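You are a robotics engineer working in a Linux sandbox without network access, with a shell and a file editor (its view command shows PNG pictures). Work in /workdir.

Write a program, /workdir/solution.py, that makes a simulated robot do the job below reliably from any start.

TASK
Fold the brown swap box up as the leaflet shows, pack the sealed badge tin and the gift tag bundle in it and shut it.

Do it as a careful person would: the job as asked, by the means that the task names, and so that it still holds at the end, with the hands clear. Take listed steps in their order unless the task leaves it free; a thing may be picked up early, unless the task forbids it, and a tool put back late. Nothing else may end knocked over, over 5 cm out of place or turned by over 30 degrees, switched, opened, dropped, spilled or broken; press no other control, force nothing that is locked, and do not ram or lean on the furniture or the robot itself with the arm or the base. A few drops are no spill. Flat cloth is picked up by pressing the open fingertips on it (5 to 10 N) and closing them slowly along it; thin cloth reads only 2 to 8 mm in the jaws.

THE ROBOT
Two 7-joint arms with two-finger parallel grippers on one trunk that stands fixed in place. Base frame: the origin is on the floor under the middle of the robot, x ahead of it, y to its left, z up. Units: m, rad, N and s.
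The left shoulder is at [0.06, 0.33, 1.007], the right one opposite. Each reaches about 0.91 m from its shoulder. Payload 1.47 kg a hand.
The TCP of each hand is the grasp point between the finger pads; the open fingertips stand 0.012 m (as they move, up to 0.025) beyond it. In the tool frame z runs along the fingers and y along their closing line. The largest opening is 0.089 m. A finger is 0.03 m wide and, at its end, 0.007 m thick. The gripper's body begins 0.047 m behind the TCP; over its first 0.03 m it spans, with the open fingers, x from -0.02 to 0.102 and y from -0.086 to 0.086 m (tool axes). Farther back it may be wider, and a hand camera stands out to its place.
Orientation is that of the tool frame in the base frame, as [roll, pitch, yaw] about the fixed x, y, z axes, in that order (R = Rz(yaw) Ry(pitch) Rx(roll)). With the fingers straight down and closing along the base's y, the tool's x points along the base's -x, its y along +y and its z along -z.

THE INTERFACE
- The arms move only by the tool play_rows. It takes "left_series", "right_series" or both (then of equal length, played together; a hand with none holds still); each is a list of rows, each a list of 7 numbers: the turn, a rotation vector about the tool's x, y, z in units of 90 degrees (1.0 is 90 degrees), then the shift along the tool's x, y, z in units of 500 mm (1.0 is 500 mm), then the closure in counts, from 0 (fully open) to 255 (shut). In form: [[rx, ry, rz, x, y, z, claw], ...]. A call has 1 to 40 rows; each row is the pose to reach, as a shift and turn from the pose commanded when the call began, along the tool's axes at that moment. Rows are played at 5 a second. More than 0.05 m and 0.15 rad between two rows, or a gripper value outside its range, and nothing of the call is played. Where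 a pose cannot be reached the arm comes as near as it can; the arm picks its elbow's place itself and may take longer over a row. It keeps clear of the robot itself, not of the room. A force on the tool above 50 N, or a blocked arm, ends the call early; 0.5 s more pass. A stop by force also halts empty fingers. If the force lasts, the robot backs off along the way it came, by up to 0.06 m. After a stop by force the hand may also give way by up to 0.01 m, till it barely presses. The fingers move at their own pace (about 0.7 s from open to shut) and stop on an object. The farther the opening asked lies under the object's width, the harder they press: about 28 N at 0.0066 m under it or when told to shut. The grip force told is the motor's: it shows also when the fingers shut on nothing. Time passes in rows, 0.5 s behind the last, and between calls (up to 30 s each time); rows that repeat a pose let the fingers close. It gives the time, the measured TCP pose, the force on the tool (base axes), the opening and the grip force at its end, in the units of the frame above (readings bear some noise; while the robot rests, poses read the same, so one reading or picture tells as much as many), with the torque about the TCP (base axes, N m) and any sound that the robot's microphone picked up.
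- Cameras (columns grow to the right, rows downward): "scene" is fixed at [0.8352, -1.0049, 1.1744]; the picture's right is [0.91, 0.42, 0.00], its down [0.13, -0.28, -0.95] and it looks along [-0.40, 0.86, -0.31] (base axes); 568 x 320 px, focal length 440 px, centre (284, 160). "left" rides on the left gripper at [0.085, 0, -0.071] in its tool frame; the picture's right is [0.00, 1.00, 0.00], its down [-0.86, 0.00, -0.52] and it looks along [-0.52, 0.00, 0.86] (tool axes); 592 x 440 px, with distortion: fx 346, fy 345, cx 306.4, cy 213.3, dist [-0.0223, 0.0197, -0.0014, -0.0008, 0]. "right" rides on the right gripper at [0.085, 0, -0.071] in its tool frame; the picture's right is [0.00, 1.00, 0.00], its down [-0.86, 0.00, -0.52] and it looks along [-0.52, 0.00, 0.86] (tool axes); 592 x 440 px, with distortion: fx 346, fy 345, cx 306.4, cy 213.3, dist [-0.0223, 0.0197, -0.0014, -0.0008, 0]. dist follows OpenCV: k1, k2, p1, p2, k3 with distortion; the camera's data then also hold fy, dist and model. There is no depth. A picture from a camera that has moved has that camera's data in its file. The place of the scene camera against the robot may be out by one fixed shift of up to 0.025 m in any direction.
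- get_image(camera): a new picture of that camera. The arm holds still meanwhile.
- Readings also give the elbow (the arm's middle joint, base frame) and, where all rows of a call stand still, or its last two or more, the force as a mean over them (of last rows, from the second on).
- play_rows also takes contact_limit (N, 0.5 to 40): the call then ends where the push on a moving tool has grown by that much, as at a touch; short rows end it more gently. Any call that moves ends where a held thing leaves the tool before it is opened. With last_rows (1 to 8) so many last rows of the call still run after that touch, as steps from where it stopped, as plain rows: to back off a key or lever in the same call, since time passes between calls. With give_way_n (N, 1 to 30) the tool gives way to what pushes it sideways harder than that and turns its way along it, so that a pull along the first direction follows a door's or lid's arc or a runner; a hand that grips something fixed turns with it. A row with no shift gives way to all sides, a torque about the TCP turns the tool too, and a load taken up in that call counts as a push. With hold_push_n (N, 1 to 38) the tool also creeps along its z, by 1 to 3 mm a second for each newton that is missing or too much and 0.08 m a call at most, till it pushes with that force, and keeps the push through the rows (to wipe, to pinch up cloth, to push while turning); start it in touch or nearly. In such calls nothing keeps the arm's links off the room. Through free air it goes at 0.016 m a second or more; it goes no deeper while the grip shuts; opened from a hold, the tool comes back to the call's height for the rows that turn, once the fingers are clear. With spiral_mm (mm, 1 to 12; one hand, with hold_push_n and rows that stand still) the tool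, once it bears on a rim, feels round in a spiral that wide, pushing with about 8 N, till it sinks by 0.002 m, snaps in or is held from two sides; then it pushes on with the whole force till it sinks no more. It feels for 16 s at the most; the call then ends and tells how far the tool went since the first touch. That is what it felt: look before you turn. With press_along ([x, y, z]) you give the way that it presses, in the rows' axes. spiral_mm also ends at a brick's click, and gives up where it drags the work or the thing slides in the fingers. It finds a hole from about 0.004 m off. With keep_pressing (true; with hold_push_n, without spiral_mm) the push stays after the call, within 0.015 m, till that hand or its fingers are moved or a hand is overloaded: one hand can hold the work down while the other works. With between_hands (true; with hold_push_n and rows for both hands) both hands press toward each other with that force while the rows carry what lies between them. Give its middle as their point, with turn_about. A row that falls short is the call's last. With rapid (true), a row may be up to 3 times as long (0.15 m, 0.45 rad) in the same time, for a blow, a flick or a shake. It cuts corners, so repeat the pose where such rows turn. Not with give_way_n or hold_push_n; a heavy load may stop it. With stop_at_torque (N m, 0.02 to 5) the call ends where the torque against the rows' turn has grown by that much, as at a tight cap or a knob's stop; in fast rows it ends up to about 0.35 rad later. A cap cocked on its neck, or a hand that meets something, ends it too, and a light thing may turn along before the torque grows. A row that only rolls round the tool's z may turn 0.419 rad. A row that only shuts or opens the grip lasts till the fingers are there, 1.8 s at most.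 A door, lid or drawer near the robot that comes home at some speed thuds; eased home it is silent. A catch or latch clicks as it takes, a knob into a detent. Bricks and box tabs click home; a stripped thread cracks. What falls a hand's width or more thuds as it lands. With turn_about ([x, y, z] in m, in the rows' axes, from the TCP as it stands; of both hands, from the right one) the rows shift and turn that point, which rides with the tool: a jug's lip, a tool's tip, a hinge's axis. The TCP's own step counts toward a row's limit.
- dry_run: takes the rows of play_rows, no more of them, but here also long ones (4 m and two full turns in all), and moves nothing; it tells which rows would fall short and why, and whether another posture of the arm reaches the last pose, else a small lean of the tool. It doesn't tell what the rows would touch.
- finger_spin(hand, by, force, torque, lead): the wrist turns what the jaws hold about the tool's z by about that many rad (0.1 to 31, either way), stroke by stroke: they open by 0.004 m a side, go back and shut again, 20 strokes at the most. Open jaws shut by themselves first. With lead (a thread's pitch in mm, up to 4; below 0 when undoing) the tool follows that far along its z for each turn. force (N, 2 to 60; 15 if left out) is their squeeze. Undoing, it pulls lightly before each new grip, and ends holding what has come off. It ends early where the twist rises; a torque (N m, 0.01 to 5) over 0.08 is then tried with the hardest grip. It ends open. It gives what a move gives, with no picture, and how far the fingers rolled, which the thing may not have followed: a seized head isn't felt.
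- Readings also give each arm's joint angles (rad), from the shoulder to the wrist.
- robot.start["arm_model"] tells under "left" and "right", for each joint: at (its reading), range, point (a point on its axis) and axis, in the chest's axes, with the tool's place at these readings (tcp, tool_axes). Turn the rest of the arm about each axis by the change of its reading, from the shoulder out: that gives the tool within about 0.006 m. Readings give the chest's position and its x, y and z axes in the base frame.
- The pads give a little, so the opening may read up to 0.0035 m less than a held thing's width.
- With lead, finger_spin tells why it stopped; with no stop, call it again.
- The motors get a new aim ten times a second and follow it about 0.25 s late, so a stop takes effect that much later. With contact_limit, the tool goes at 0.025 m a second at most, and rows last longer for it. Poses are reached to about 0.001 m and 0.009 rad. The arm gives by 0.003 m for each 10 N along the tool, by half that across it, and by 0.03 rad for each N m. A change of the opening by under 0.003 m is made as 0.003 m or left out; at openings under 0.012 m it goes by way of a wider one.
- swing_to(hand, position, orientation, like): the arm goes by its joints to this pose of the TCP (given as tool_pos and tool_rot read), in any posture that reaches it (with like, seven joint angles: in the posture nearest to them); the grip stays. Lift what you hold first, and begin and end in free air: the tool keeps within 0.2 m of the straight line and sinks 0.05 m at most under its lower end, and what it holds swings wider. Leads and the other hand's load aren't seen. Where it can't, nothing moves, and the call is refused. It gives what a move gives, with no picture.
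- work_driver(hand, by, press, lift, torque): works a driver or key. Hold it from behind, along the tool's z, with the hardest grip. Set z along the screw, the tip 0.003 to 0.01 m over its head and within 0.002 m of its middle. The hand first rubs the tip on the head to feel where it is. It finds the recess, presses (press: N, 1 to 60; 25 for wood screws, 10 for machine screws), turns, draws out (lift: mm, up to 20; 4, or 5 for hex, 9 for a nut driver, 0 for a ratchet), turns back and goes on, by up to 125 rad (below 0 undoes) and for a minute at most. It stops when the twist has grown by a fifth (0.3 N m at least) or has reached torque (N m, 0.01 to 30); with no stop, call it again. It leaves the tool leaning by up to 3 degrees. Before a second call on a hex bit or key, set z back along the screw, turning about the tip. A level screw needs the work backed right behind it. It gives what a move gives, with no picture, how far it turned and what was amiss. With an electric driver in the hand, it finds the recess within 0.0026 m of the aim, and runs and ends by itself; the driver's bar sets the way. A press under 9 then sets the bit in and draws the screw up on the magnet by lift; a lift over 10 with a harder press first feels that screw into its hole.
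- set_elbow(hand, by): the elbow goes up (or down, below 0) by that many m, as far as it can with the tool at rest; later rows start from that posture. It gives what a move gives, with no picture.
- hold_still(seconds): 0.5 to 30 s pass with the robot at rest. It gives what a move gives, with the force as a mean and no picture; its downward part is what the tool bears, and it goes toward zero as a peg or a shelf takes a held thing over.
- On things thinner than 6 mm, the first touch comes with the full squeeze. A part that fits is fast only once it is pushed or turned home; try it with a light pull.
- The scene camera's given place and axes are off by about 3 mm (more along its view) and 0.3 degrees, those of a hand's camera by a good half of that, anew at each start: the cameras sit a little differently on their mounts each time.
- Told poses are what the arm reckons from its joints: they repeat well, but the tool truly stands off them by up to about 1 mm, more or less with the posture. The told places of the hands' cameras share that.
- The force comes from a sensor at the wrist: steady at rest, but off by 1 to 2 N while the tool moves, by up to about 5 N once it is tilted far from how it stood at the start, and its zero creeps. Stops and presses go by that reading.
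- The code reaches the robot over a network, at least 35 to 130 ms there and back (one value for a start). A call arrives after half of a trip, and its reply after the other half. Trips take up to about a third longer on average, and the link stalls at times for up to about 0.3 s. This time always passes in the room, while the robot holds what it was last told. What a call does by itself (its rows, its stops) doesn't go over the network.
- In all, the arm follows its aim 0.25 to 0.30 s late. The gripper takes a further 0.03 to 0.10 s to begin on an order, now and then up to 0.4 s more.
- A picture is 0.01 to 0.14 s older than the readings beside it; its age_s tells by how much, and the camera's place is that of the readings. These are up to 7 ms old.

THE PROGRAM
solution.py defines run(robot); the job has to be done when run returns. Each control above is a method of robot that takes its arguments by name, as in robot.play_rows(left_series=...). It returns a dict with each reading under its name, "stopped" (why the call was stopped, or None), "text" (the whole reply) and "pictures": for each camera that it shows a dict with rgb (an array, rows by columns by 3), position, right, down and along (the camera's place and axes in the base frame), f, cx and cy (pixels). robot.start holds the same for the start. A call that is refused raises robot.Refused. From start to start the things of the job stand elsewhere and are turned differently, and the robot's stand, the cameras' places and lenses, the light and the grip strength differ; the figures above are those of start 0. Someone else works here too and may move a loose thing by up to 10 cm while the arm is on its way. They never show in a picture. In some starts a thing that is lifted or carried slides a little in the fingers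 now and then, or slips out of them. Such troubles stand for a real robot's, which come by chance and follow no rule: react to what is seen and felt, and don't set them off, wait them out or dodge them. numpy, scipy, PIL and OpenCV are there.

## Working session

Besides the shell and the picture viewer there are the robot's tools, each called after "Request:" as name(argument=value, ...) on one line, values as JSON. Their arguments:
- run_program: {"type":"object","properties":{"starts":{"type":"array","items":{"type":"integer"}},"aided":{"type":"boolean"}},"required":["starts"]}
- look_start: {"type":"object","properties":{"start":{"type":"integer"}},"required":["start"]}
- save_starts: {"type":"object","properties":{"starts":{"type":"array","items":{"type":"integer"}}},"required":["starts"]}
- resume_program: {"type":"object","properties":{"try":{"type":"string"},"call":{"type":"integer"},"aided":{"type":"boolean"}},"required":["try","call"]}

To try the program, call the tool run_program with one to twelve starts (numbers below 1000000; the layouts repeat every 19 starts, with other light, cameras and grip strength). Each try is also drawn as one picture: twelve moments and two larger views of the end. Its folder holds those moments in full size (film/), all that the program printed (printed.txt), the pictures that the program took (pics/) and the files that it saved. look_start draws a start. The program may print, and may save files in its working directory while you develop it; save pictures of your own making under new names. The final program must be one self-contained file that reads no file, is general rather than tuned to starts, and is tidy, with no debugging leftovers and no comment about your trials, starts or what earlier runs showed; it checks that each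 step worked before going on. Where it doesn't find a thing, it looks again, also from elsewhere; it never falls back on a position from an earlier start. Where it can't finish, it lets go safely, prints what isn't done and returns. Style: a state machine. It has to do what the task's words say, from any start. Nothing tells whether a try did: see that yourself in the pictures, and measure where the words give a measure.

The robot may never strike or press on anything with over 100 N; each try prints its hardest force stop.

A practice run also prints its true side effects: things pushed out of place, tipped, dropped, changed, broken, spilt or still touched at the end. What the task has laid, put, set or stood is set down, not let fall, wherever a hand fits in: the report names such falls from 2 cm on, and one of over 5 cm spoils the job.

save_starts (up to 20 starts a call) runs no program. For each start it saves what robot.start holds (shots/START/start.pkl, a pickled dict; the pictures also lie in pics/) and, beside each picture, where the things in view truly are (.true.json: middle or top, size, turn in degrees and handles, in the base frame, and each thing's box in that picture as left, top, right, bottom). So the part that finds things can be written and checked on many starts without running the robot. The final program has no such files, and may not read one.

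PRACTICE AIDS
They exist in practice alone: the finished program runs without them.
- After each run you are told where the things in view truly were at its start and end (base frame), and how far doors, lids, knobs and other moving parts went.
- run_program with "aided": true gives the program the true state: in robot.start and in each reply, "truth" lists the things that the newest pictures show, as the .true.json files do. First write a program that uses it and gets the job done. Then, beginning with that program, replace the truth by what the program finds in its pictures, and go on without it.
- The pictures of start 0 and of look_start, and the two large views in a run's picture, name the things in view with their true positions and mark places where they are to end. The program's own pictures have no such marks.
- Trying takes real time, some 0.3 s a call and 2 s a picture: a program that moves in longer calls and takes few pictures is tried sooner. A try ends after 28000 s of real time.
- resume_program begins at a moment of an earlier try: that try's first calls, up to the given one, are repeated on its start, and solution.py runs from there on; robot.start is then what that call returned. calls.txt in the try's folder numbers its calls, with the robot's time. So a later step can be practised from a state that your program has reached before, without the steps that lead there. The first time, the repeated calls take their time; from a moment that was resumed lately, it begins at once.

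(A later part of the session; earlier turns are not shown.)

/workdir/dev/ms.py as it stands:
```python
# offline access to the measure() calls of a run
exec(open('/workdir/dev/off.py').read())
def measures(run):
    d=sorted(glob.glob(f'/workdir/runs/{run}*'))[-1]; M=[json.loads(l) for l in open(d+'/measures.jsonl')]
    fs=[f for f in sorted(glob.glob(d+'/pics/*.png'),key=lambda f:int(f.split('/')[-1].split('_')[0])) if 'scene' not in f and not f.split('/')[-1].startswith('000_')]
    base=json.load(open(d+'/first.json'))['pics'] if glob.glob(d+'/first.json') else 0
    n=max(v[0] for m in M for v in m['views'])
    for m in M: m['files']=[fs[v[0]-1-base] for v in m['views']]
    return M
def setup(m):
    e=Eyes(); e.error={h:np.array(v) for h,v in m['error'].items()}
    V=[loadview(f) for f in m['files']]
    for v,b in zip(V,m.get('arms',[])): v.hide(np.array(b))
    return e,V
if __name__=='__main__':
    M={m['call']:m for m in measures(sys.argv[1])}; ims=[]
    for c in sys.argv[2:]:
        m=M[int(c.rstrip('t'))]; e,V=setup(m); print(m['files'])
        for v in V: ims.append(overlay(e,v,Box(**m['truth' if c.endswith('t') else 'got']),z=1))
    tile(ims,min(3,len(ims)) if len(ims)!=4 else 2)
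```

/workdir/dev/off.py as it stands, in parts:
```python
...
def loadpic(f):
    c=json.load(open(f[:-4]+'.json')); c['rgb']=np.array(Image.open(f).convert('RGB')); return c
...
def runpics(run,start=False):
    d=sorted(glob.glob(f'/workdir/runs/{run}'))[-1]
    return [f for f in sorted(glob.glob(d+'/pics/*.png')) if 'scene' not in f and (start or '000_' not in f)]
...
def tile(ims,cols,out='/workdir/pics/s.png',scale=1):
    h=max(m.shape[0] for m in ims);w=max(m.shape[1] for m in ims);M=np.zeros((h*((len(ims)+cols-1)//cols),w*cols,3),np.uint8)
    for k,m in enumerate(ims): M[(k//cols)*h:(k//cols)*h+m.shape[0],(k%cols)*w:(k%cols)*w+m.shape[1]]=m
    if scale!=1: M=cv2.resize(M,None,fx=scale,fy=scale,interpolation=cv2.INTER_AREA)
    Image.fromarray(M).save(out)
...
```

```bash
cd /workdir/dev; cat src/p2*.py src/p3*.py src/p5*.py
```

```text
# ---------------------------------------------------------------- pictures

class View:
    """One picture of a hand camera, straightened and sorted by colour."""

    def __init__(self, hand, picture):
        self.hand = hand
        self.eye = np.array(picture["position"], float)
        self.axes = np.column_stack([picture[k] for k in ("right", "down", "along")])
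        self.focal = np.array([picture["f"], picture.get("fy", picture["f"])], float)
        self.centre = np.array([picture["cx"], picture["cy"]], float)
        K = np.array([[self.focal[0], 0, self.centre[0]], [0, self.focal[1], self.centre[1]], [0, 0, 1]])
        dist = np.array(picture.get("dist", [0] * 5), float)
        rgb = cv2.undistort(np.asarray(picture["rgb"], np.float32), K, dist)
        self.shape = rgb.shape[:2]
        self.log = np.log(cv2.GaussianBlur(rgb, (0, 0), 0.7) + 4)
        light, red, yellow = self.log[..., 1], -np.diff(self.log)[..., 0], -np.diff(self.log)[..., 1]
        white = (light > np.percentile(light, 98) - 0.5) & (yellow < 0.36) & (red < 0.48) & (red > 0.1)
        if white.sum() < 500:
            raise Trouble("the picture shows no table")
        light, red, yellow = (c - np.median(c[white]) for c in (light, red, yellow))
        self.light = light
        self.blue = (red < -0.3) & (yellow < -0.25) & (light > -2.2)
        self.bluish = (yellow < -0.14) & (red + yellow < -0.18) & (light > -2.2)
        self.golden = yellow > 0.25
        self.red = (red - yellow > 0.4) & (red > 0.45) & (light > -1.5)
        rusty = np.clip((red - 0.3 * yellow - 0.145) / 0.06, 0, 1)
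        self.card = np.clip(yellow / 0.26, 0, 1) * (1 - rusty)
        self.rusty = (rusty > 0.5) & (yellow > 0.13) & ~self.red
        self.pale = (yellow < 0.12) & (np.abs(red) < 0.25) & (light > -0.75)
        dark = (light < -0.75) & (yellow < 0.15) | (light < -1.7)
        self.hidden = grown(shrunk(dark, 1), 4) | grown(self.blue | self.red, 3)

    def evidence(self):
        """1 where the picture shows card, -1 where it shows something else, 0 where it tells nothing."""
        return np.where(self.hidden, 0, np.clip((self.card - 0.36) / 0.25, -1, 1))

    def patches(self, kind):
        """Masks that may show a thing. Glare pales the tin's blue; it is then known by the sun printed on it."""
        if kind == "tags":
            return [self.red]
        parts, _ = ndimage.label(ndimage.binary_fill_holes(self.bluish))
        return [self.blue, np.isin(parts, parts[self.golden]) & (parts > 0)]

    def hide(self, chain):
        """Disregard what lies behind a chain of balls: the other arm."""
        chain = np.linspace(chain[:-1], chain[1:], 6).reshape(-1, 4)
        pixels, depth = self.project(chain[:, :3], np.zeros(6))
        mask = self.hidden.astype(np.uint8)
        for at, far, radius in zip(pixels, depth, chain[:, 3]):
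            if far > 0.06:
                cv2.circle(mask, tuple(at.astype(int).tolist()), int((radius + 0.006) / far * self.focal[0]), 1, -1)
        self.hidden = mask > 0

    def project(self, points, error):
        """Pixels and depths of points, given the error of the camera's mount (mm and degrees)."""
        local = ((points - self.eye) @ self.axes - error[:3] / 1000) @ turn(error[3:], 1.0)
        depth = local[..., 2]
        return local[..., :2] / np.maximum(depth, 0.02)[..., None] * self.focal + self.centre, depth

    def on_plane(self, pixels, error, z):
        """The points at height z that these pixels show."""
        rays = np.c_[(pixels - self.centre) / self.focal, np.ones(len(pixels))] @ turn(error[3:], 1.0).T @ self.axes.T
        eye = self.eye + self.axes @ error[:3] / 1000
        return eye + rays * (z - eye[2]) / np.minimum(rays[:, 2:], -1e-3)

    def sample(self, image, pixels, outside=0.0):
        order = 0 if image.dtype == bool else 1
        return ndimage.map_coordinates(image, [pixels[..., 1], pixels[..., 0]], order=order, cval=outside)


def disc(radius):
    return cv2.getStructuringElement(cv2.MORPH_ELLIPSE, (2 * radius + 1,) * 2)


def grown(mask, radius):
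    return cv2.dilate(mask.astype(np.uint8), disc(radius)) > 0


def shrunk(mask, radius):
    return cv2.erode(mask.astype(np.uint8), disc(radius)) > 0


def paint(shape, panels):
    """The silhouette of panels, each given by the pixels of its two faces' corners."""
    mask = np.zeros(shape, np.uint8)
    for corners in panels:
        low, high = np.split(np.round(np.clip(corners, -1e4, 1e4) * 16).astype(np.int32), 2)
        rims = np.stack([low, np.roll(low, 1, 0), np.roll(high, 1, 0), high], 1)
        for polygon in (low, high, *rims):
            cv2.fillPoly(mask, [polygon], 1, shift=4)
    return mask


class Eyes:
    """Finds the box in pictures by fitting its silhouette."""

    BLUR_SHIFT = 0.2

    def __init__(self):
        self.error = {hand: np.zeros(6) for hand in HANDS}

    def pixels(self, view, points):
        return view.project(points, self.error[view.hand])[0]

    def seen(self, view, image, points, outside=0.0):
        return view.sample(image, self.pixels(view, points), outside)

    def silhouette(self, view, box, scale=1.0):
        shape = tuple(round(n * scale) for n in view.shape)
        return paint(shape, [(self.pixels(view, box.to_base(c)) + 0.5) * scale - 0.5 for c in box.folded(CORNERS)])

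    def search(self, views, box, reach, yaws):
        """The best place for the box, folded as it is, within reach of where it was thought to be."""
        cell, half = 0.004, 85
        n = round(reach / cell)
        steps = np.arange(-n - half, n + half + 1) * cell
        plane = box.origin + steps[None, :, None] * X + steps[:, None, None] * Y
        evidence = [self.seen(v, v.evidence(), plane).astype(np.float32) for v in views]
        best = (-np.inf,)
        for yaw in yaws:
            score = 0
            panels = [box.but({"yaw": yaw}).to_base(c) for c in box.folded(CORNERS)]
            for view, image in zip(views, evidence):
                rays = [(c - view.eye) / np.maximum(view.eye[2] - c[:, 2:], 0.05) for c in panels]
                cast = [view.eye + r * (view.eye[2] - box["z"]) - box.origin for r in rays]
                shape = paint((2 * half + 1,) * 2, [c[:, :2] / cell + half for c in cast]) > 0
                score = score + cv2.matchTemplate(image, (2 * shape - grown(shape, 3)).astype(np.float32), cv2.TM_CCORR)
            _, value, _, (i, j) = cv2.minMaxLoc(score)
            best = max(best, (value, box["x"] + (i - n) * cell, box["y"] + (j - n) * cell, yaw))
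        return box.but(dict(zip(("x", "y", "yaw"), best[1:])))

    def scan(self, views, box, name, angles):
        """The angle of one crease at which the silhouette covers the card best."""
        small = [cv2.resize(v.evidence(), None, fx=0.5, fy=0.5, interpolation=cv2.INTER_AREA) for v in views]
        scores = [sum((self.silhouette(v, box.but({name: a}), 0.5) * e).sum() for v, e in zip(views, small))
                  - 0.8 * abs(a - box[name]) for a in angles]
        return box.but({name: float(angles[np.argmax(scores)])})

    def agreement(self, view, box):
        """The share of the box's silhouette, near its outline, where the picture shows card."""
        shape = self.silhouette(view, box) > 0
        band = shrunk(shape, 6) & ~shrunk(shape, 40) & ~view.hidden
        return (view.card[band] > 0.4).mean() if band.sum() > 2000 else 1.0

    def edges(self, view, box, reach):
        """Silhouette points that show: their index, outward normal, and how far out the card's edge lies."""
        at = self.pixels(view, box.cloud())
        normal = unit(self.pixels(view, box.cloud(EDGE_AHEAD)) - at)[:, ::-1] * [1, -1]
        fine = self.silhouette(view, box, 3) > 0
        index, at, normal = np.tile(np.arange(len(at)), 2), np.vstack([at, at]), np.vstack([normal, -normal])
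        keep = np.ones(len(at), bool)
        for out, wanted in ((-1.5, True), (0.7, False), (2, False), (4, False)):
            keep &= view.sample(fine, (at + normal * out) * 3 + 1) == wanted
        for out in (-3, 0, 3):
            keep &= ~view.sample(view.hidden, at + normal * out, True)
        index, at, normal = index[keep], at[keep], normal[keep]
        steps = np.arange(-reach - 2, reach + 2.1, 0.5)
        line = at[:, None] + normal[:, None] * steps[:, None]
        profile = view.sample(view.card, line)
        drop = -ndimage.gaussian_filter1d(profile, 2.0, axis=1, order=1, mode="nearest") * 6
        drop[view.sample(view.hidden, line, True)] = 0
        peak = 3 + np.argmax((drop * (1 - 0.4 * np.abs(steps) / reach))[:, 3:-3], axis=1)
        a, b, c = (drop[np.arange(len(at)), peak + k] for k in (-1, 0, 1))
        offset = steps[peak] + np.clip(0.25 * (a - c) / np.minimum(a - 2 * b + c, -1e-6), -0.5, 0.5) - self.BLUR_SHIFT
        return index, normal, np.where(b > 0.35, offset, np.nan)

    def fit(self, views, box, slack, calibrate=False):
        """Refine the quantities named in slack, each expected within its slack of its value.

        Returns the box, the share of its outline that matches, and each quantity's uncertainty.
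        """
        names = list(slack)
        hands = HANDS if calibrate else ()
        sigma = np.array([slack[n] for n in names] + [2, 2, 3, 0.25, 0.25, 0.25] * len(hands), float)
        prior = np.concatenate([[box[n] for n in names], *[np.zeros(6) for _ in hands]])
        value = np.concatenate([prior[:len(names)], *[self.error[h] for h in hands]])

        def unpack(values):
            errors = dict(zip(hands, values[len(names):].reshape(-1, 6)))
            return box.but(dict(zip(names, values))), {**self.error, **errors}

        def outline(values, found):
            guess, errors = unpack(values)
            cloud = guess.cloud()
            return np.concatenate([dot(v.project(cloud[i], errors[v.hand])[0], normal)
                                   for v, (i, normal, _) in zip(views, found)])

        for reach in (16, 12, 8, 5, 3, 3):
            guess, self.error = unpack(value)
            found = [self.edges(v, guess, reach) for v in views]
            miss = np.concatenate([f[2] for f in found])
            here = outline(value, found)
            J = np.column_stack([(outline(value + d, found) - here) * 100 for d in np.diag(sigma / 100)])
            step = np.zeros(len(value))
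            for _ in range(6):
                left = np.nan_to_num(miss - J @ step, nan=1e3)
                weight = 0.4 / (1 + (left / (reach / 3)) ** 2) ** 2
                H = J.T @ (J * weight[:, None]) + np.eye(len(value))
                step = np.linalg.solve(H, J.T @ (weight * np.nan_to_num(miss)) + (prior - value) / sigma)
            value = value + step * sigma
        guess, self.error = unpack(value)
        match = (np.abs(left) < 1.5).sum() / max(len(left), 60)
        return guess, match, dict(zip(names, sigma * np.sqrt(np.diag(np.linalg.inv(H)))))


# ---------------------------------------------------------------- the table and what stands on it

Kind = namedtuple("Kind", "colour_height width length")
KINDS = {"tags": Kind(16, 48, 80), "tin": Kind(13, 54, 54)}


class Thing(namedtuple("Thing", "kind origin yaw")):
    """The tin or the tags. Its frame stands under its middle, with x across its width."""

    @property
    def axes(self):
        return turn(Z, self.yaw)

    @property
    def balls(self):
        spec = KINDS[self.kind]
        half = self.axes[:, 1] * (spec.length - spec.width) / 2000
        return np.c_[self.origin + np.outer([-1, 0, 1], half) + 0.004 * Z, np.full(3, spec.width / 2000 + 0.003)]

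    def gap(self, points):
        """How far the nearest of these points is from it, seen from above."""
        return (norm((points[..., None, :] - self.balls[:, :3])[..., :2]) - self.balls[:, 3]).min((-1, -2))


def spot_thing(eyes, views, kind, floor_z=TABLE_Z):
    """The tin or the tags, known by colour and size; None if no picture shows the whole of it."""
    spec, cell = KINDS[kind], 0.001
    top = floor_z + spec.colour_height / 1000
    sightings = []
    for view, mask in ((view, mask) for view in views for mask in view.patches(kind)):
        blobs, _ = ndimage.label(grown(mask, 1))
        found = []
        for label, region in enumerate(ndimage.find_objects(blobs), 1):
            rows, columns = np.nonzero(mask[region] & (blobs[region] == label))
            if len(rows) >= 20:
                pixels = np.c_[columns + region[1].start, rows + region[0].start]
                found.append(view.on_plane(pixels, eyes.error[view.hand], top)[:, :2] / cell)
        # The band round the tags cuts their colour in two, so pairs of patches are tried as well.
        for patches in [*itertools.combinations(found, 1), *itertools.combinations(found, 2)]:
            if norm(patches[0][0] - patches[-1][0]) > 2 * spec.length:
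                continue
            points = np.vstack(patches).astype(np.float32)
            middle, sides, angle = cv2.minAreaRect(points)
            origin = np.array([middle[0] * cell, middle[1] * cell, floor_z])
            distance = norm(origin - view.eye)
            misfit = abs(min(sides) - spec.width) + abs(max(sides) - spec.length)
            covered = len(points) * (distance / view.focal[0] / cell) ** 2 / (spec.width * spec.length)
            if misfit < 20 and covered > 0.25 and distance < 1.1:
                yaw = angle + (90 if sides[0] > sides[1] else 0)
                sightings.append((misfit + 40 * distance, Thing(kind, origin, yaw)))
    if not sightings:
        return None
    support = [sum(norm(a.origin - b.origin) < 0.02 for _, b in sightings) for _, a in sightings]
    return min(zip(support, sightings), key=lambda s: s[1][0] - 10 * s[0])[1][1]


class Room:
    """Where the table is bare, and how far any point is from what stands on it."""

    CELL = 0.008
    CORNER = np.array([0.1, -1.0, TABLE_Z])
    SIZE = (130, 210, 50)

    def __init__(self, eyes, views, box, things):
        cells = self.CORNER + np.indices((*self.SIZE[:2], 1))[:, :, :, 0].transpose(1, 2, 0) * self.CELL
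        table = floor = np.zeros(self.SIZE[:2], bool)
        ahead = cells[..., 0] > 0.2
        clear = []
        for view in views:
            bare, wood = self.bare_pixels(eyes, view, box)
            table = table | eyes.seen(view, bare, cells) & ahead
            floor = floor | eyes.seen(view, wood, cells)
            clear.append(bare | wood)
        for thing in things:
            table |= norm((cells - thing.origin)[..., :2]) < KINDS[thing.kind].length / 2000 + 0.015
        hull = cv2.convexHull(np.argwhere(table)[:, ::-1].astype(np.int32))
        self.table = cv2.fillConvexPoly(np.zeros(table.shape, np.uint8), hull, 1) > 0
        standing = ~table & ~grown(floor, 1) & ahead & (self.table | (cells[..., 0] > 0.5))
        standing = grown(shrunk(standing, 1), 1)
        column = cells[standing][:, None] + Z * self.CELL * np.arange(self.SIZE[2])[:, None]
        empty = np.any([eyes.seen(view, mask, column) for view, mask in zip(views, clear)], axis=0)
        layers = np.zeros(table.shape)
        layers[standing] = (np.cumsum(empty, axis=1) < 2).sum(1)
        layers = ndimage.grey_closing(layers, footprint=disc(5))
        solid = np.arange(self.SIZE[2]) < layers[..., None]
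        self.height = layers * self.CELL
        self.distance = (ndimage.distance_transform_edt(~solid) - ndimage.distance_transform_edt(solid)) * self.CELL
        self.inset = (ndimage.distance_transform_edt(self.table) - ndimage.distance_transform_edt(~self.table)) * self.CELL

    @staticmethod
    def bare_pixels(eyes, view, box):
        """The even table top that joins on to the blank, with the blank; and the wooden floor."""
        slope = np.hypot(*np.gradient(view.light))
        even = view.pale & (slope < max(0.018, 3.5 * np.median(slope[view.pale])))
        blank = grown(eyes.silhouette(view, box), 2) & ~view.hidden
        parts, _ = ndimage.label(shrunk(even, 5))
        contact = np.bincount(parts[grown(blank, 12)], minlength=1)
        joined = np.isin(parts, np.nonzero(contact[1:] > 0.15 * contact[1:].sum())[0] + 1)
        return grown(joined, 7) | blank, grown(shrunk(grown(view.rusty, 1), 6), 6)

    def lookup(self, field, points):
        index = ((points - self.CORNER) / self.CELL)[..., :field.ndim]
        return ndimage.map_coordinates(field, np.moveaxis(index, -1, 0), order=1, mode="nearest")

    def clearance(self, points):
        return self.lookup(self.distance, points) + np.maximum(0, points[..., 2] - TABLE_Z - self.SIZE[2] * self.CELL)

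    def on_table(self, points):
        """How far inside the table's edge points lie."""
        return self.lookup(self.inset, points)


# ---------------------------------------------------------------- choosing how and where to work

PLACE = ("x", "y", "yaw")
MOVE_COST = 4
ARMS_APART = 0.035
BASE = Box(z=0.0)


def spread(points, count):
    """The indices, in order, of the last point and of those that lie farthest apart."""
    chosen = {len(points) - 1}
    distance = norm(points - points[-1])
    while len(chosen) < count and distance.max() > 0.004:
        chosen.add(distance.argmax())
        distance = np.minimum(distance, norm(points - points[distance.argmax()]))
    return sorted(chosen)


class Way:
    """One way for one hand to do a piece of work, as named legs of poses.

    A plan is a Way, a list of plans of which one is to be chosen, or a tuple of plans that are all needed.
    """

    partner = None

    def __init__(self, hand, legs, bias=0.0, **facts):
        self.hand, self.legs, self.bias = hand, legs, bias
        self.__dict__.update(facts)
        poses = [pose for leg in legs.values() for pose in leg]
        p, R, width = (np.array(values) for values in zip(*poses))
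        keys = spread(np.c_[p, p - HAND_LENGTH * R[..., 2], 0.1 * R[..., 0]], 14)
        self.p, self.R, self.width = p[keys], R[keys], width[keys]

    def balls(self, origins, axes, keys=slice(None)):
        return balls(self.hand, origins[:, None] + self.p[keys] @ np.swapaxes(axes, 1, 2), axes[:, None] @ self.R[keys],
                     self.width[keys])


def beside(partner, plan):
    """The plan, done while the other hand stays at the end of its way."""
    if not isinstance(plan, Way):
        return type(plan)(beside(partner, part) for part in plan)
    way = copy.copy(plan)
    way.partner = partner
    return way


def held(holds, *work):
    return [(hold, *beside(hold, work)) for hold in holds]


def excess(value, limit, scale):
    return (np.maximum(value - limit, 0) / scale) ** 2


class Planner:
    """Rates plans by how hard they are on the arm and how near they come to anything. Below 5 is at ease."""

    def __init__(self, room):
        self.room = room

    def strains(self, way, origins, axes, obstacles):
        """What speaks against a way in each of many frames. obstacles are balls, as rows of x, y, z, radius."""
        centres, joints, wrist = way.balls(origins, axes)
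        span = norm(wrist - SHOULDER[way.hand])
        rolls = np.abs(np.unwrap(joints[..., 4::2], period=360, axis=1))
        terms = {"reach": excess(span, 0.62, 0.01) + excess(span, 0.643, 0.001) + excess(joints[..., 3], 165, 5),
                 "wrist": excess(-joints[..., 5], -22, 7) + excess(joints[..., 5], 160, 7),
                 "roll": excess(rolls, 155, 7) + excess(rolls, 172, 2),
                 "table": excess(BALL_RADII + TABLE_Z - centres[..., 2], -0.008, 0.004)[..., FINGER_BALLS:],
                 "trunk": excess(BALL_RADII + 0.2 - centres[..., 0], 0, 0.01) * (centres[..., 2] < 0.9)}
        if way.partner:
            gap = arms_gap(centres, way.partner.balls(origins, axes, slice(-1, None))[0])
            terms["arms"] = excess(-gap, -ARMS_APART, 0.005)
        if self.room:
            terms["room"] = excess(np.minimum(BALL_RADII - self.room.clearance(centres), 0.03), -0.015, 0.007)
        if len(obstacles):
            gap = (norm(centres[..., None, :] - obstacles[:, :3]) - obstacles[:, 3]).min(-1) - BALL_RADII
            terms["obstacles"] = excess(-gap, -0.01, 0.005)
        return {name: term.reshape(len(origins), -1).max(1) for name, term in terms.items()}

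    def cost(self, plan, origins, axes, obstacles=()):
        if isinstance(plan, Way):
            return plan.bias + sum(self.strains(plan, origins, axes, obstacles).values())
        costs = [self.cost(part, origins, axes, obstacles) for part in plan]
        return np.min(costs, 0) if isinstance(plan, list) else np.sum(costs, 0)

    def choose(self, plan, frame, obstacles=()):
        """The cost of a plan in one frame, and the plan with its choices made."""
        if isinstance(plan, Way):
            return self.cost(plan, frame.origin[None], frame.axes[None], obstacles)[0], plan
        parts = [self.choose(part, frame, obstacles) for part in plan]
        if isinstance(plan, list):
            return min(parts, key=lambda part: part[0])
        return sum(part[0] for part in parts), tuple(part[1] for part in parts)

    def standing_cost(self, box, origins, axes, support):
        """The cost of the box itself standing in each frame, with these points of it over the table."""
        def placed(points):
            return origins[:, None] + points / 1000 @ np.swapaxes(axes, 1, 2)

        return (excess(-self.room.clearance(placed(self.outline(box))).min(1), -0.022, 0.006)
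                + excess(-self.room.on_table(placed(support)).min(1), -0.012, 0.004))

    def place(self, box, plans, support, things, heading, shunned):
        """A better place for the box, for the first of these plans and if it can for the rest; None if it may stay."""
        grid = np.mgrid[0.3:0.72:0.015, -0.5:0.25:0.015, heading - 56:heading + 57:7].reshape(3, -1).T
        places = np.vstack([[box["x"], box["y"], box["yaw"]], grid])
        origins, axes = np.c_[places[:, :2], np.full(len(places), box["z"])], turn(Z, places[:, 2])

        def distance(other_box):
            return 15 * norm(origins - other_box.origin) + np.abs(wrap(places[:, 2] - other_box["yaw"])) / 25

        total = self.standing_cost(box, origins, axes, support) + sum(20 * (distance(b) < 0.6) for b in shunned)
        stay = total[0] + excess(abs(wrap(box["yaw"] - heading)), 60, 4) + self.choose(plans[0], box)[0]
        if stay < MOVE_COST:
            return None
        total += distance(box)
        alive = 1 + np.argsort(total[1:])[:2500]
        total[alive] += self.cost(plans[0], origins[alive], axes[alive])
        now = total - distance(box)
        alive = alive[now[alive] < stay - MOVE_COST / 2]
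        if not len(alive):
            return None
        alive = alive[np.argsort(total[alive])[:400]]
        for k, plan in enumerate(plans[1:6]):
            total[alive] += 0.4 * 0.85 ** k * np.minimum(self.cost(plan, origins[alive], axes[alive]), 10)
        outline = self.outline(box)
        start = min(self.room.clearance(box.to_base(outline)).min(), 0.012)
        for i in alive:
            swept = np.vstack([b.to_base(outline) for b in between(box, box.but(dict(zip(PLACE, places[i]))))])
            total[i] += excess(-self.room.clearance(swept).min(), -start, 0.004)
            total[i] += sum(1.5 * (thing.gap(swept) < 0.03) for thing in things)
        return box.but(dict(zip(PLACE, places[alive[np.argmin(total[alive])]])))

    @staticmethod
    def outline(box):
        points = np.vstack(box.folded(EDGE_POINTS))[::7]
        return np.c_[points[:, :2], np.maximum(points[:, 2], 20)]


def between(a, b, count=8):
    """The box on its way from one place to another."""
    change = {"x": b["x"] - a["x"], "y": b["y"] - a["y"], "yaw": wrap(b["yaw"] - a["yaw"])}
    return [a.but({k: a[k] + t * change[k] for k in PLACE}) for t in np.linspace(0, 1, count + 1)]
```

```bash
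cd /workdir/runs; for s in 2 13 17 6 9 4 16; do echo == $s; n=$(grep "== shut the lid" 072_start$s/log.txt | head -1 | sed 's/\[\([0-9]*\)\].*/\1/'); awk -v n=$n '$1>n+15 && $1<n+32' 072_start$s/trace.txt | cut -c1-170; done
```

```text
== 2
579 swin  L[-33,269,193] w88 F[-1,0,0] r[-1,-67,49] w0 F[-3,0,10]  
580 play  L[-34,259,187] w0 F[-1,0,0] r[-1,-67,49] w0 F[-4,-1,10]  
581 play  L[2,254,47] w0 F[0,0,1] r[-1,-67,49] w0 F[-4,-1,10]  
582 play  L[-1,56,91] w0 F[-1,1,2] r[-1,-67,49] w0 F[-3,-1,10] BE-=90 BE+=90 BW=91 LID=25 
583 play  L[-2,29,69] w0 F[0,2,1] r[-1,-67,49] w0 F[-3,-1,10] LID=62 
584 play  l[-2,30,69] w0 F[-1,1,2] R[-2,-73,62] w0 F[-1,0,-1]  
585 play  l[-2,30,69] w0 F[-2,1,2] R[-2,-122,63] w0 F[-1,0,-1]  
586 play  l[-1,30,69] w0 F[0,0,2] R[-2,-121,60] w0 F[-1,0,-1]  
587 play  l[-1,32,72] w0 F[-4,5,8] R[-2,-77,51] w0 F[0,-3,-2] LID=58 FL=76 
588 play  L[-2,30,69] w0 F[-13,12,30] r[-2,-83,47] w0 F[3,-10,-8] LID=60 FL=68 @(554, 62, 7) 
589 play  l[-3,26,55] w0 F[0,0,3] R[-2,-112,57] w0 F[0,-1,-1] LID=79 FL=14 
590 play  L[-3,26,48] w0 F[-1,1,6] r[-3,-111,57] w0 F[0,-1,-2] BW=89 LID=88 FL=-26 
591 play  L[-3,25,110] w0 F[-1,0,0] r[-2,-111,57] w0 F[0,1,-1] BE-=88 BE+=88 BW=74 LID=60 FL=-5 
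592 play  R[-16,-116,117] w0 F[-1,0,-1]  
593 swin  R[-359,-582,293] w0 F[-1,0,-1]  
== 13
717 swin  l[-3,-68,49] w0 F[2,-1,10] R[30,261,196] w89 F[0,1,1]  
718 play  l[-3,-68,49] w0 F[2,-1,10] R[31,251,190] w0 F[-1,1,1]  
719 play  l[-3,-68,49] w0 F[2,-1,10] R[-3,249,54] w0 F[-1,1,1]  
720 play  l[-3,-68,49] w0 F[1,-1,10] R[-4,53,91] w0 F[-1,3,1] BE-=90 BE+=90 BW=91 LID=27 
721 play  l[-2,-68,49] w0 F[1,-2,10] R[-2,26,70] w0 F[1,2,3] LID=66 
722 play  L[-2,-73,65] w0 F[-1,-2,1] r[-3,27,71] w0 F[1,2,4] LID=64 FL=38 @(595, 5, -177) 
723 play  L[-1,-122,65] w0 F[-1,-1,1] r[-3,27,69] w0 F[-1,1,2] LID=66 
724 play  L[-1,-125,59] w0 F[-1,1,1] r[-3,27,70] w0 F[0,1,2]  
725 play  L[-1,-80,50] w0 F[-2,-4,1] r[-3,29,74] w0 F[3,5,9] LID=60 FL=78 
726 play  l[-2,-86,47] w0 F[-6,-9,0] R[-3,28,71] w0 F[11,11,28] LID=62 FL=70 @(597, 5, -176) 
727 play  L[0,-115,57] w0 F[-1,0,1] r[0,24,55] w0 F[-1,1,3] LID=82 FL=24 
728 play  l[0,-115,57] w0 F[-1,1,1] R[0,23,50] w0 F[3,3,10] LID=87 FL=20 
729 play  l[0,-114,57] w0 F[-1,0,0] R[1,24,110] w0 F[0,1,0] BE-=88 BE+=88 BW=74 LID=61 FL=25 
730 play  R[2,25,121] w0 F[0,1,0] BW=71 
731 swin  R[363,544,293] w0 F[0,0,0] LID=46 
== 17
590 swin  L[-34,275,193] w89 F[0,1,-2] r[-2,-67,49] w0 F[-3,0,10]  
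591 play  L[-33,264,187] w0 F[0,1,-2] r[-2,-67,49] w0 F[-3,0,10]  
592 play  L[1,253,46] w0 F[-1,1,-2] r[-2,-67,49] w0 F[-2,0,9]  
593 play  L[0,54,91] w0 F[0,2,1] r[-2,-67,49] w0 F[-3,0,10] BE-=90 BE+=90 BW=91 LID=27 
594 play  L[0,28,69] w0 F[-1,2,0] r[-2,-68,49] w0 F[-2,0,10] LID=65 
595 play  l[0,29,69] w0 F[-1,2,1] R[-4,-73,61] w0 F[-1,0,0] FL=44 
596 play  l[1,29,69] w0 F[0,2,1] R[-3,-122,62] w0 F[-1,1,0]  
597 play  l[0,29,69] w0 F[0,1,0] R[0,-122,59] w0 F[-1,0,-1]  
598 play  l[0,31,72] w0 F[-3,6,8] R[0,-78,50] w0 F[1,-4,0] LID=60 FL=84 
599 play  L[1,26,58] w0 F[-2,3,7] r[-2,-77,50] w0 F[0,-3,0] LID=77 FL=109 @(545, 147, 28) 
600 play  l[1,26,56] w0 F[0,3,3] R[-1,-111,58] w0 F[-1,1,-1] BW=89 LID=81 FL=94 
601 play  L[0,25,46] w0 F[-1,1,4] r[0,-111,58] w0 F[-1,1,-1] LID=93 FL=87 
602 play  L[0,26,109] w0 F[0,1,-2] r[0,-111,58] w0 F[-1,1,-1]  
603 play  R[-15,-113,117] w0 F[0,1,0]  
604 swin  R[-575,-494,292] w0 F[0,0,-1]  
605 play  R[-575,-494,305] w89 F[0,0,0]  
== 6
578 swin  l[-1,-67,49] w0 F[4,-2,10] R[30,264,194] w89 F[1,2,1]  
579 play  l[-1,-67,49] w0 F[4,-2,10] R[31,253,188] w0 F[1,2,1]  
580 play  l[-1,-67,49] w0 F[4,-3,10] R[-2,249,57] w0 F[1,2,1]  
581 play  l[-1,-67,49] w0 F[4,-2,11] R[-1,53,91] w0 F[1,3,3] BE-=90 BE+=90 FW=91 BW=91 LID=28 
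582 play  l[-1,-67,49] w0 F[4,-3,10] R[-1,27,70] w0 F[1,4,3] LID=64 
583 play  L[1,-72,61] w0 F[1,-2,-1] r[0,27,70] w0 F[1,2,4] FW=89 FL=43 
584 play  L[2,-121,62] w0 F[1,-1,-1] r[0,27,69] w0 F[1,1,3]  
585 play  L[2,-124,59] w0 F[0,0,-1] r[-1,28,69] w0 F[1,2,2]  
586 play  L[1,-80,50] w0 F[-1,-4,-3] r[-1,30,73] w0 F[4,6,9] LID=60 FL=81 
587 play  l[3,-78,50] w0 F[0,-3,-1] R[-1,25,59] w0 F[1,3,8] LID=77 FL=105 @(612, -99, 168) 
588 play  L[4,-114,57] w0 F[0,0,-1] r[-1,25,57] w0 F[0,3,5] BW=89 LID=81 FL=94 
589 play  l[3,-113,58] w0 F[0,0,-1] R[0,24,47] w0 F[0,1,6] LID=94 FL=86 
590 play  l[2,-113,58] w0 F[0,0,-1] R[1,25,110] w0 F[1,1,1] BW=87 
591 play  R[3,26,121] w0 F[1,1,1]  
592 swin  R[239,522,292] w0 F[0,0,0]  
593 play  R[239,522,305] w89 F[0,0,0]  
== 9
730 swin  l[-1,-68,49] w0 F[3,0,10] R[30,275,193] w89 F[-1,-1,0]  
731 play  l[-1,-68,49] w0 F[3,0,10] R[31,265,187] w0 F[-1,-1,0]  
732 play  l[-1,-68,49] w0 F[3,0,10] R[-1,251,48] w0 F[-2,0,0]  
733 play  l[-1,-68,49] w0 F[2,0,9] R[0,53,91] w0 F[-2,1,2] BE-=90 BE+=90 BW=91 LID=28 
734 play  l[-1,-68,49] w0 F[2,0,9] R[0,27,69] w0 F[-1,1,2] LID=66 
735 play  L[1,-72,60] w0 F[0,0,0] r[0,27,70] w0 F[-1,0,3] LID=64 FL=43 
736 play  L[1,-123,61] w0 F[0,1,0] r[0,27,70] w0 F[-2,0,2]  
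737 play  L[-1,-124,60] w0 F[0,0,0] r[0,27,70] w0 F[-1,0,1]  
738 play  L[0,-80,50] w0 F[-2,-4,0] r[0,29,73] w0 F[2,5,8] LID=60 FL=80 @(595, -113, 155) 
739 play  l[1,-78,51] w0 F[0,-3,0] R[0,25,59] w0 F[-2,2,7] LID=78 FL=104 
740 play  L[0,-113,58] w0 F[0,0,0] r[0,25,56] w0 F[-2,1,3] BW=88 LID=82 FL=93 
741 play  l[0,-113,57] w0 F[0,0,0] R[0,25,48] w0 F[-3,0,5] LID=93 FL=87 
742 play  l[0,-113,57] w0 F[0,0,0] R[1,25,110] w0 F[-1,-1,0]  
743 play  R[3,26,120] w0 F[-1,-1,0]  
744 swin  R[96,419,293] w0 F[-1,0,0]  
745 play  R[97,419,305] w89 F[-1,0,0]  
== 4
637 swin  l[-1,-66,49] w0 F[2,-1,9] R[36,264,196] w89 F[1,-1,-1]  
638 play  l[-1,-66,49] w0 F[2,-1,10] R[36,253,190] w0 F[1,-1,-1]  
639 play  l[-1,-66,49] w0 F[2,-1,9] R[2,251,53] w0 F[1,0,-2]  
640 play  l[-1,-66,49] w0 F[2,-1,10] R[2,54,90] w0 F[1,1,1] BE-=90 BE+=90 BW=91 LID=28 
641 play  l[-2,-67,49] w0 F[2,-2,10] R[1,29,69] w0 F[3,3,4] FW=89 LID=64 FL=46 
642 play  L[0,-71,63] w0 F[-1,-2,-1] r[1,29,70] w0 F[0,1,3] FL=38 @(536, -112, 169) 
643 play  L[-1,-121,63] w0 F[-1,-1,0] r[2,29,68] w0 F[0,0,1] LID=66 
644 play  L[1,-123,59] w0 F[-1,0,0] r[2,29,68] w0 F[1,0,1]  
645 play  L[3,-78,50] w0 F[-2,-5,0] r[2,31,72] w0 F[5,5,10] LID=60 FL=84 
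646 play  l[5,-77,49] w0 F[-1,-4,-3] R[1,26,58] w0 F[2,2,8] LID=78 FL=108 
647 play  L[5,-113,57] w0 F[-1,-1,0] r[1,26,55] w0 F[0,0,3] BW=89 LID=82 FL=94 
648 play  l[5,-112,57] w0 F[-1,-1,0] R[2,26,45] w0 F[2,1,6] LID=94 FL=86 
649 play  l[4,-112,57] w0 F[-1,0,0] R[3,25,108] w0 F[1,-1,-1]  
650 play  R[5,26,119] w0 F[1,0,-1]  
651 swin  R[169,494,293] w0 F[1,0,0] S-=90 
652 play  R[169,494,305] w89 F[1,-1,-1]  
== 16
748 swin  l[4,-66,49] w0 F[4,-3,10] R[33,261,190] w89 F[0,0,0]  
749 play  l[4,-66,49] w0 F[3,-2,10] R[34,251,183] w0 F[1,0,0]  
750 play  l[4,-66,49] w0 F[3,-3,10] R[-1,254,46] w0 F[1,0,0]  
751 play  l[4,-66,49] w0 F[3,-2,10] R[1,55,90] w0 F[1,2,2] BE-=90 BE+=90 BW=91 LID=27 
752 play  l[3,-66,49] w0 F[3,-3,9] R[1,30,69] w0 F[2,3,4] LID=64 
753 play  L[5,-73,59] w0 F[0,-1,-2] r[1,29,69] w0 F[0,1,2] FL=40 
754 play  L[7,-122,60] w0 F[0,-1,-1] r[1,29,68] w0 F[0,0,1] LID=66 
755 play  L[3,-122,61] w0 F[0,-1,0] r[1,29,68] w0 F[1,0,1]  
756 play  L[3,-78,51] w0 F[-1,-5,0] r[1,32,72] w0 F[4,4,10] LID=61 FL=86 
757 play  l[4,-78,50] w0 F[0,-4,-3] R[1,27,57] w0 F[3,3,10] LID=79 FL=108 
758 play  L[4,-111,58] w0 F[0,-1,0] r[1,27,54] w0 F[0,1,3] BW=89 LID=85 FL=93 
759 play  l[4,-111,59] w0 F[0,0,0] R[1,25,46] w0 F[2,1,7] LID=93 FL=87 
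760 play  l[3,-111,58] w0 F[0,-1,0] R[2,25,109] w0 F[0,0,0]  
761 play  R[4,26,119] w0 F[0,0,0]  
762 swin  R[166,412,293] w0 F[0,0,0]  
763 play  R[166,412,305] w89 F[1,0,0]  
```

```bash
cd /workdir/runs; sed -n '/\[49[0-9]\]/,/\[56[0-9]\]/p' 072_start10/log.txt | head -40; awk '$1>493 && $1<522' 072_start10/trace.txt | cut -c1-150; ls 072_start10/pics | wc -l; grep -n "get_image" 072_start10/calls.txt | awk -F: '{print $2}' | awk '$1>490 && $1<530' | cut -c1-100
```

```text
[494]   see r66+l67 m=0.37 err(-1.7,-0.1,0.2) W- 99/90 FL 48/48
[494] == pack the tags  t=1020 tin err(-5,3) tilt 0
[494]   transfer tags right tilt -12 cost 6.3 [0.362 0.096] 0 -> [ 0.516 -0.086] 14
[509]     done tags err(2,3) tilt 0 tin err(-5,3) tilt 0
[516]   see r70+l71 m=0.38 err(-1.6,-0.0,0.2) W- 99/90
[516] == pack the tags  t=1060 tin err(-5,3) tilt 0
[516]   transfer tags left tilt -12 cost 9.3 [ 0.514 -0.089] 193 -> [ 0.529 -0.116] 15
Trying to pack the tags: the fingers missed the tags
[523] == recover BW=31 off(-16,-1,1)
[532]   see l73+r74 m=0.37 err(-1.6,0.1,0.1) W- 100/90
[532] == pack the tags  t=1091 tin err(-5,3) tilt 0
[532]   transfer tags left tilt 0 cost 1.4 [ 0.518 -0.091] 14 -> [ 0.543 -0.111] 14
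Trying to pack the tags: the fingers missed the tags
[540] == recover off(-3,-1,-1)
[549]   see l76+r77 m=0.35 err(-1.7,-0.5,-0.3) W- 100/90
[549] == pack the tags  t=1123 tin err(-5,3) tilt 0
[549]   transfer tags left tilt 0 cost 1.0 [ 0.518 -0.091] 16 -> [ 0.544 -0.11 ] 15
Trying to pack the tags: the fingers missed the tags
[557] == recover off(-3,-0,-0)
[566]   see l79+r80 m=0.38 err(-1.8,-0.2,-0.3) W- 101/90
495 swin  L[-112,686,305] w88 F[0,0,0]  
496 swin  R[-154,199,194] w89 F[0,0,0]  
497 play  R[-154,198,192] w85 F[0,0,1]  
498 play  R[-135,214,92] w85 F[0,0,0]  
500 play  R[-136,243,40] w85 F[0,0,1] BW=31 @(561, -95, 17) 
501 play contact=6 R[-136,253,17] w85 F[0,0,1]  @(568, -101, 18) 
502 play  R[-136,253,8] w48 F[0,0,1]  @(569, -103, 18) 
503 play  R[-45,30,67] w48 F[1,0,0]  
505 play  R[-45,29,67] w48 F[1,0,0]  
506 play  R[-43,29,37] w48 F[-2,-2,15] S-=91 
507 play contact=4 R[-42,29,37] w48 F[1,0,1]  stopped in row 3 (right hand): the force
508 play  R[-35,30,40] w62 F[1,0,0]  @(558, -108, 15) 
509 play  R[-35,29,80] w62 F[0,0,0]  
510 play  R[-61,24,185] w62 F[0,0,0]  
511 swin  R[-155,46,291] w62 F[1,0,1] FL=47 
512 play  R[-161,45,297] w89 F[1,0,1]  
514 swin  R[-395,-362,305] w89 F[0,0,0]  
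515 swin  L[-122,167,304] w88 F[0,0,0]  
517 swin  L[-48,48,177] w88 F[0,0,0]  
518 play  L[-48,48,175] w84 F[0,0,1]  
519 play  L[-37,30,91] w84 F[0,0,0]  
521 play  L[-37,32,39] w84 F[0,0,0]  
192
491 1013.5 s get_image
494 1020.2 s get_image
499 1030.2 s get_image
504 1041.6 s get_image
513 1053.1 s get_image
516 1059.7 s get_image
520 1067.2 s get_image
529 1084.2 s get_image
```

```bash
cd /workdir/runs; grep -h "transfer\|    done" 072_start*/log.txt | cut -c1-130 | head -70; cat ../dev/t18.py ../dev/off.py | head -90
```

```text
[14]   transfer tags left tilt 0 cost 5.8 [0.45  0.209] 101 -> [0.36 0.1 ] 0
[30]     done
[494]   transfer tags right tilt -12 cost 6.3 [0.362 0.096] 0 -> [ 0.516 -0.086] 14
[509]     done tags err(2,3) tilt 0 tin err(-5,3) tilt 0
[516]   transfer tags left tilt -12 cost 9.3 [ 0.514 -0.089] 193 -> [ 0.529 -0.116] 15
[532]   transfer tags left tilt 0 cost 1.4 [ 0.518 -0.091] 14 -> [ 0.543 -0.111] 14
[549]   transfer tags left tilt 0 cost 1.0 [ 0.518 -0.091] 16 -> [ 0.544 -0.11 ] 15
[566]   transfer tags left tilt 0 cost 1.1 [ 0.519 -0.091] 15 -> [ 0.545 -0.11 ] 15
[583]   transfer tags left tilt 0 cost 1.1 [ 0.52  -0.091] 15 -> [ 0.546 -0.11 ] 15
[600]   transfer tags left tilt 0 cost 1.0 [ 0.521 -0.092] 197 -> [ 0.547 -0.109] 16
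[617]   transfer tags left tilt 0 cost 0.9 [ 0.523 -0.091] 17 -> [ 0.549 -0.108] 16
[634]   transfer tags left tilt 0 cost 0.8 [ 0.523 -0.091] 17 -> [ 0.55  -0.108] 16
[14]   transfer tags left tilt 0 cost 8.3 [0.513 0.197] 151 -> [0.685 0.35 ] 0
[29]     done tin err(-0,-7) tilt 0
[656]   transfer tags left tilt 0 cost 0.7 [0.691 0.351] 1 -> [0.568 0.003] 183
[671]     done tags err(5,-2) tilt 0 tin err(5,4) tilt 0
[678]   transfer tin left tilt 0 cost 0.0 [0.696 0.255] 116 -> [0.626 0.004] 273
[693]     done
[14]   transfer tags right tilt 0 cost 9.1 [ 0.619 -0.182] 268 -> [ 0.285 -0.525] 270
[28]     done
[237]   transfer tags right tilt 0 cost 9.7 [ 0.284 -0.529] 278 -> [ 0.685 -0.275] 30
[251]     done
[688]   transfer tags right tilt 0 cost 0.0 [ 0.685 -0.276] 31 -> [ 0.498 -0.196] 167
[703]     done
[710]   transfer tin right tilt -12 cost 0.8 [ 0.684 -0.621] 345 -> [ 0.556 -0.21 ] 257
[725]     done
[14]   transfer tags right tilt 0 cost 5.7 [0.424 0.154] 13 -> [ 0.66  -0.275] 0
[28]     done tin err(1,7) tilt 0
[508]   transfer tags right tilt 0 cost 0.0 [ 0.658 -0.276] 0 -> [0.517 0.135] 28
[523]     done
[530]   transfer tin left tilt 58 cost 17.2 [0.865 0.018] 229 -> [ 0.585 -0.075] 150
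[544]     done tin err(-4,-8) tilt 0
[551]   transfer tin left tilt 0 cost 0.0 [ 0.591 -0.068] 28 -> [0.568 0.164] 118
[567]     done
[77]   transfer tags right tilt 0 cost 7.1 [0.477 0.163] 337 -> [ 0.66  -0.275] 0
[94]   transfer tags right tilt 0 cost 7.2 [0.478 0.159] 337 -> [ 0.66  -0.275] 0
[109]     done
[496]   transfer tags right tilt 0 cost 0.0 [ 0.659 -0.272] 0 -> [0.524 0.06 ] 7
[511]     done
[518]   transfer tin right tilt 45 cost 10.9 [ 0.879 -0.063] 277 -> [ 0.61 -0.15] 0
[532]     done
[539]   transfer tin right tilt 0 cost 0.0 [ 0.611 -0.148] 133 -> [0.583 0.069] 97
[555]     done
[14]   transfer tags right tilt 0 cost 7.7 [ 0.524 -0.058] 17 -> [ 0.66  -0.425] 120
[28]     done
[35]   transfer tin right tilt 0 cost 10.9 [ 0.473 -0.531] 355 -> [ 0.285 -0.55 ] 150
[50]     done
[553]   transfer tags right tilt 0 cost 0.6 [ 0.652 -0.418] 154 -> [ 0.561 -0.12 ] 168
[557]     done
[564]   transfer tags right tilt 0 cost 0.6 [ 0.652 -0.419] 154 -> [ 0.561 -0.12 ] 168
[569]     done
[576]   transfer tags right tilt 0 cost 0.0 [ 0.661 -0.428] 120 -> [ 0.561 -0.12 ] 168
[591]     done
[598]   transfer tin right tilt 0 cost 0.0 [ 0.281 -0.55 ] 257 -> [ 0.503 -0.11 ] 258
[614]     done
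[497]   transfer tags left tilt 0 cost 0.0 [0.563 0.133] 98 -> [ 0.581 -0.094] 168
[512]     done
[519]   transfer tin right tilt 30 cost 6.4 [ 0.822 -0.134] 254 -> [0.41 0.  ] 0
[533]     done tin err(-2,-4) tilt 0
[540]   transfer tin right tilt 0 cost 0.0 [0.411 0.002] 61 -> [ 0.639 -0.109] 258
[555]     done
[14]   transfer tin right tilt 0 cost 4.8 [ 0.676 -0.513] 382 -> [ 0.61  -0.175] 0
[28]     done tin err(-1,-4) tilt 0
[67]   transfer tags left tilt 0 cost 2.4 [ 0.47  -0.158] 110 -> [ 0.535 -0.075] 0
[83]     done tin err(4,-1) tilt 0
[213]   transfer tags right tilt -15 cost 6.2 [ 0.538 -0.082] 0 -> [ 0.285 -0.475] 300
[227]     done tags err(7,3) tilt 0
[234]   transfer tin right tilt 15 cost 10.5 [ 0.61  -0.172] 147 -> [ 0.41  -0.575] 150
[249]     done
[647]   transfer tags right tilt -12 cost 0.8 [ 0.285 -0.474] 300 -> [ 0.568 -0.103] 155
exec(open('ms.py').read().split("if __name__")[0])
ims=[]
for a in sys.argv[1:]:
    r,c=a.split('@'); m={m['call']:m for m in measures(r)}[int(c)]; e,V=setup(m)
    for v in V:
        P=e.pixels(v,Box(**m['truth']).cloud()); c0=((P.min(0)+P.max(0))/2).astype(int); x0=int(np.clip(c0[0]-200,0,192)); y0=int(np.clip(c0[1]-150,0,140))
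        im=overlay(e,v,Box(**m['got']),z=1); cm=np.dstack([v.card*255]*3).astype(np.uint8); cm[v.hidden]=(0,0,120)
        ims+=[im[y0:y0+300,x0:x0+400],cm[y0:y0+300,x0:x0+400]]
tile(ims,4,scale=0.85)
import sys,glob,json,time,pickle
from PIL import Image
SRC='/workdir/dev/src/'
exec(''.join(open(f).read() for f in sorted(glob.glob(SRC+'p*.py'))))
NAME={'left side':'side-','right side':'side+','left front ear':'front ear-','right front ear':'front ear+','left back ear':'back ear-','right back ear':'back ear+','front wall':'front','wall top':'rim','inner wall':'inner','back wall':'back','lid':'lid','left lid wing':'wing-','right lid wing':'wing+','lid flap':'flap'}
def loadpic(f):
    c=json.load(open(f[:-4]+'.json')); c['rgb']=np.array(Image.open(f).convert('RGB')); return c
def loadview(f):
    c=loadpic(f); v=View(f[:-4].split('_')[-1],c); v.rgb=c['rgb']; v.file=f; return v
def runpics(run,start=False):
    d=sorted(glob.glob(f'/workdir/runs/{run}'))[-1]
    return [f for f in sorted(glob.glob(d+'/pics/*.png')) if 'scene' not in f and (start or '000_' not in f)]
def truebox(T):
    b=T['brown swap box']; c=np.array(b['centre']); a=np.radians(b['yaw'])
    loc={'left side':(-76.5,0),'right side':(76.5,0),'front wall':(0,-76.5),'back wall':(0,76.5)}
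    A=[(0,0)];B=[c[:2]]
    for n,l in loc.items():
        if 'brown swap box '+n in T: A.append(l);B.append(T['brown swap box '+n]['pivot'][:2])
    A=np.array(A)/1000;B=np.array(B); ma=A.mean(0);mb=B.mean(0)
    if len(A)>=4:
        a0=A-ma;b0=B-mb; a2=np.arctan2((a0[:,0]*b0[:,1]-a0[:,1]*b0[:,0]).sum(),(a0*b0).sum()); a+=0.5*((a2-a+np.pi)%(2*np.pi)-np.pi)
    o=mb-turn(Z,np.degrees(a))[:2,:2]@ma
    return Box(o[0],o[1],np.degrees(a),**{v:T['brown swap box '+k]['now'] for k,v in NAME.items() if 'brown swap box '+k in T})
def overlay(eyes,v,box,reach=3,z=2):
    im=np.clip(np.exp(v.log)-4,0,255).astype(np.uint8); im[v.hidden]=im[v.hidden]//2+np.array([0,0,70],np.uint8)
    im=cv2.resize(im,None,fx=z,fy=z,interpolation=cv2.INTER_CUBIC)
    i,n,o=eyes.edges(v,box,reach); p=eyes.pixels(v,box.cloud())[i]
    for a,b in zip(p,o): cv2.circle(im,tuple(np.round((a+0.5)*z-0.5).astype(int).tolist()),1,(0,255,0) if abs(b)<1.5 else (255,0,0),-1)
    return im
def tile(ims,cols,out='/workdir/pics/s.png',scale=1):
    h=max(m.shape[0] for m in ims);w=max(m.shape[1] for m in ims);M=np.zeros((h*((len(ims)+cols-1)//cols),w*cols,3),np.uint8)
    for k,m in enumerate(ims): M[(k//cols)*h:(k//cols)*h+m.shape[0],(k%cols)*w:(k%cols)*w+m.shape[1]]=m
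    if scale!=1: M=cv2.resize(M,None,fx=scale,fy=scale,interpolation=cv2.INTER_AREA)
    Image.fromarray(M).save(out)
def mapimg(room,box=None,z=3):
    im=np.zeros(room.table.shape+(3,),np.uint8); im[room.table]=90
    h=room.height; c=cv2.applyColorMap(np.clip(h/0.4*255,0,255).astype(np.uint8),cv2.COLORMAP_JET)[...,::-1]; im[h>0]=c[h>0]
    im=cv2.resize(im,None,fx=z,fy=z,interpolation=cv2.INTER_NEAREST)
    px=lambda P: np.round((((np.atleast_2d(P)-room.CORNER)/room.CELL+0.5)*z)[:,1::-1]).astype(np.int32)
    for b,col in (box or []):
        for c in b.folded(CORNERS): cv2.polylines(im,[px(b.to_base(c))],True,col,1)
    return im,px
```

```bash
cd /workdir/dev; ls ../runs/072_start10/pics | sed -n 66,80p; cat > v.py <<'E'
exec(open('off.py').read())
# v.py RUN n1 n2 ... : tile pictures by index
ims=[]
for a in sys.argv[1:]:
    if not a.isdigit(): run=a; continue
    f=[f for f in runpics(run) if int(f.split('/')[-1][:3])==int(a)][0]; ims.append(loadpic(f)['rgb'])
tile(ims,3 if len(ims)>4 else 2,scale=0.6 if len(ims)>4 else 0.75)
E
python3 v.py 072_start10 68 69 70 72
```

```text
244_right.png
249_left.json
249_left.png
254_right.json
254_right.png
271_right.json
271_right.png
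288_left.json
288_left.png
292_right.json
292_right.png
295_left.json
295_left.png
300_right.json
300_right.pngTraceback (most recent call last):
  File "/workdir/dev/v.py", line 6, in <module>
    f=[f for f in runpics(run) if int(f.split('/')[-1][:3])==int(a)][0]; ims.append(loadpic(f)['rgb'])
      ~~~~~~~~~~~~~~~~~~~~~~~~~~~~~~~~~~~~~~~~~~~~~~~~~~~~~~~~~~~~~~^^^
IndexError: list index out of range
```

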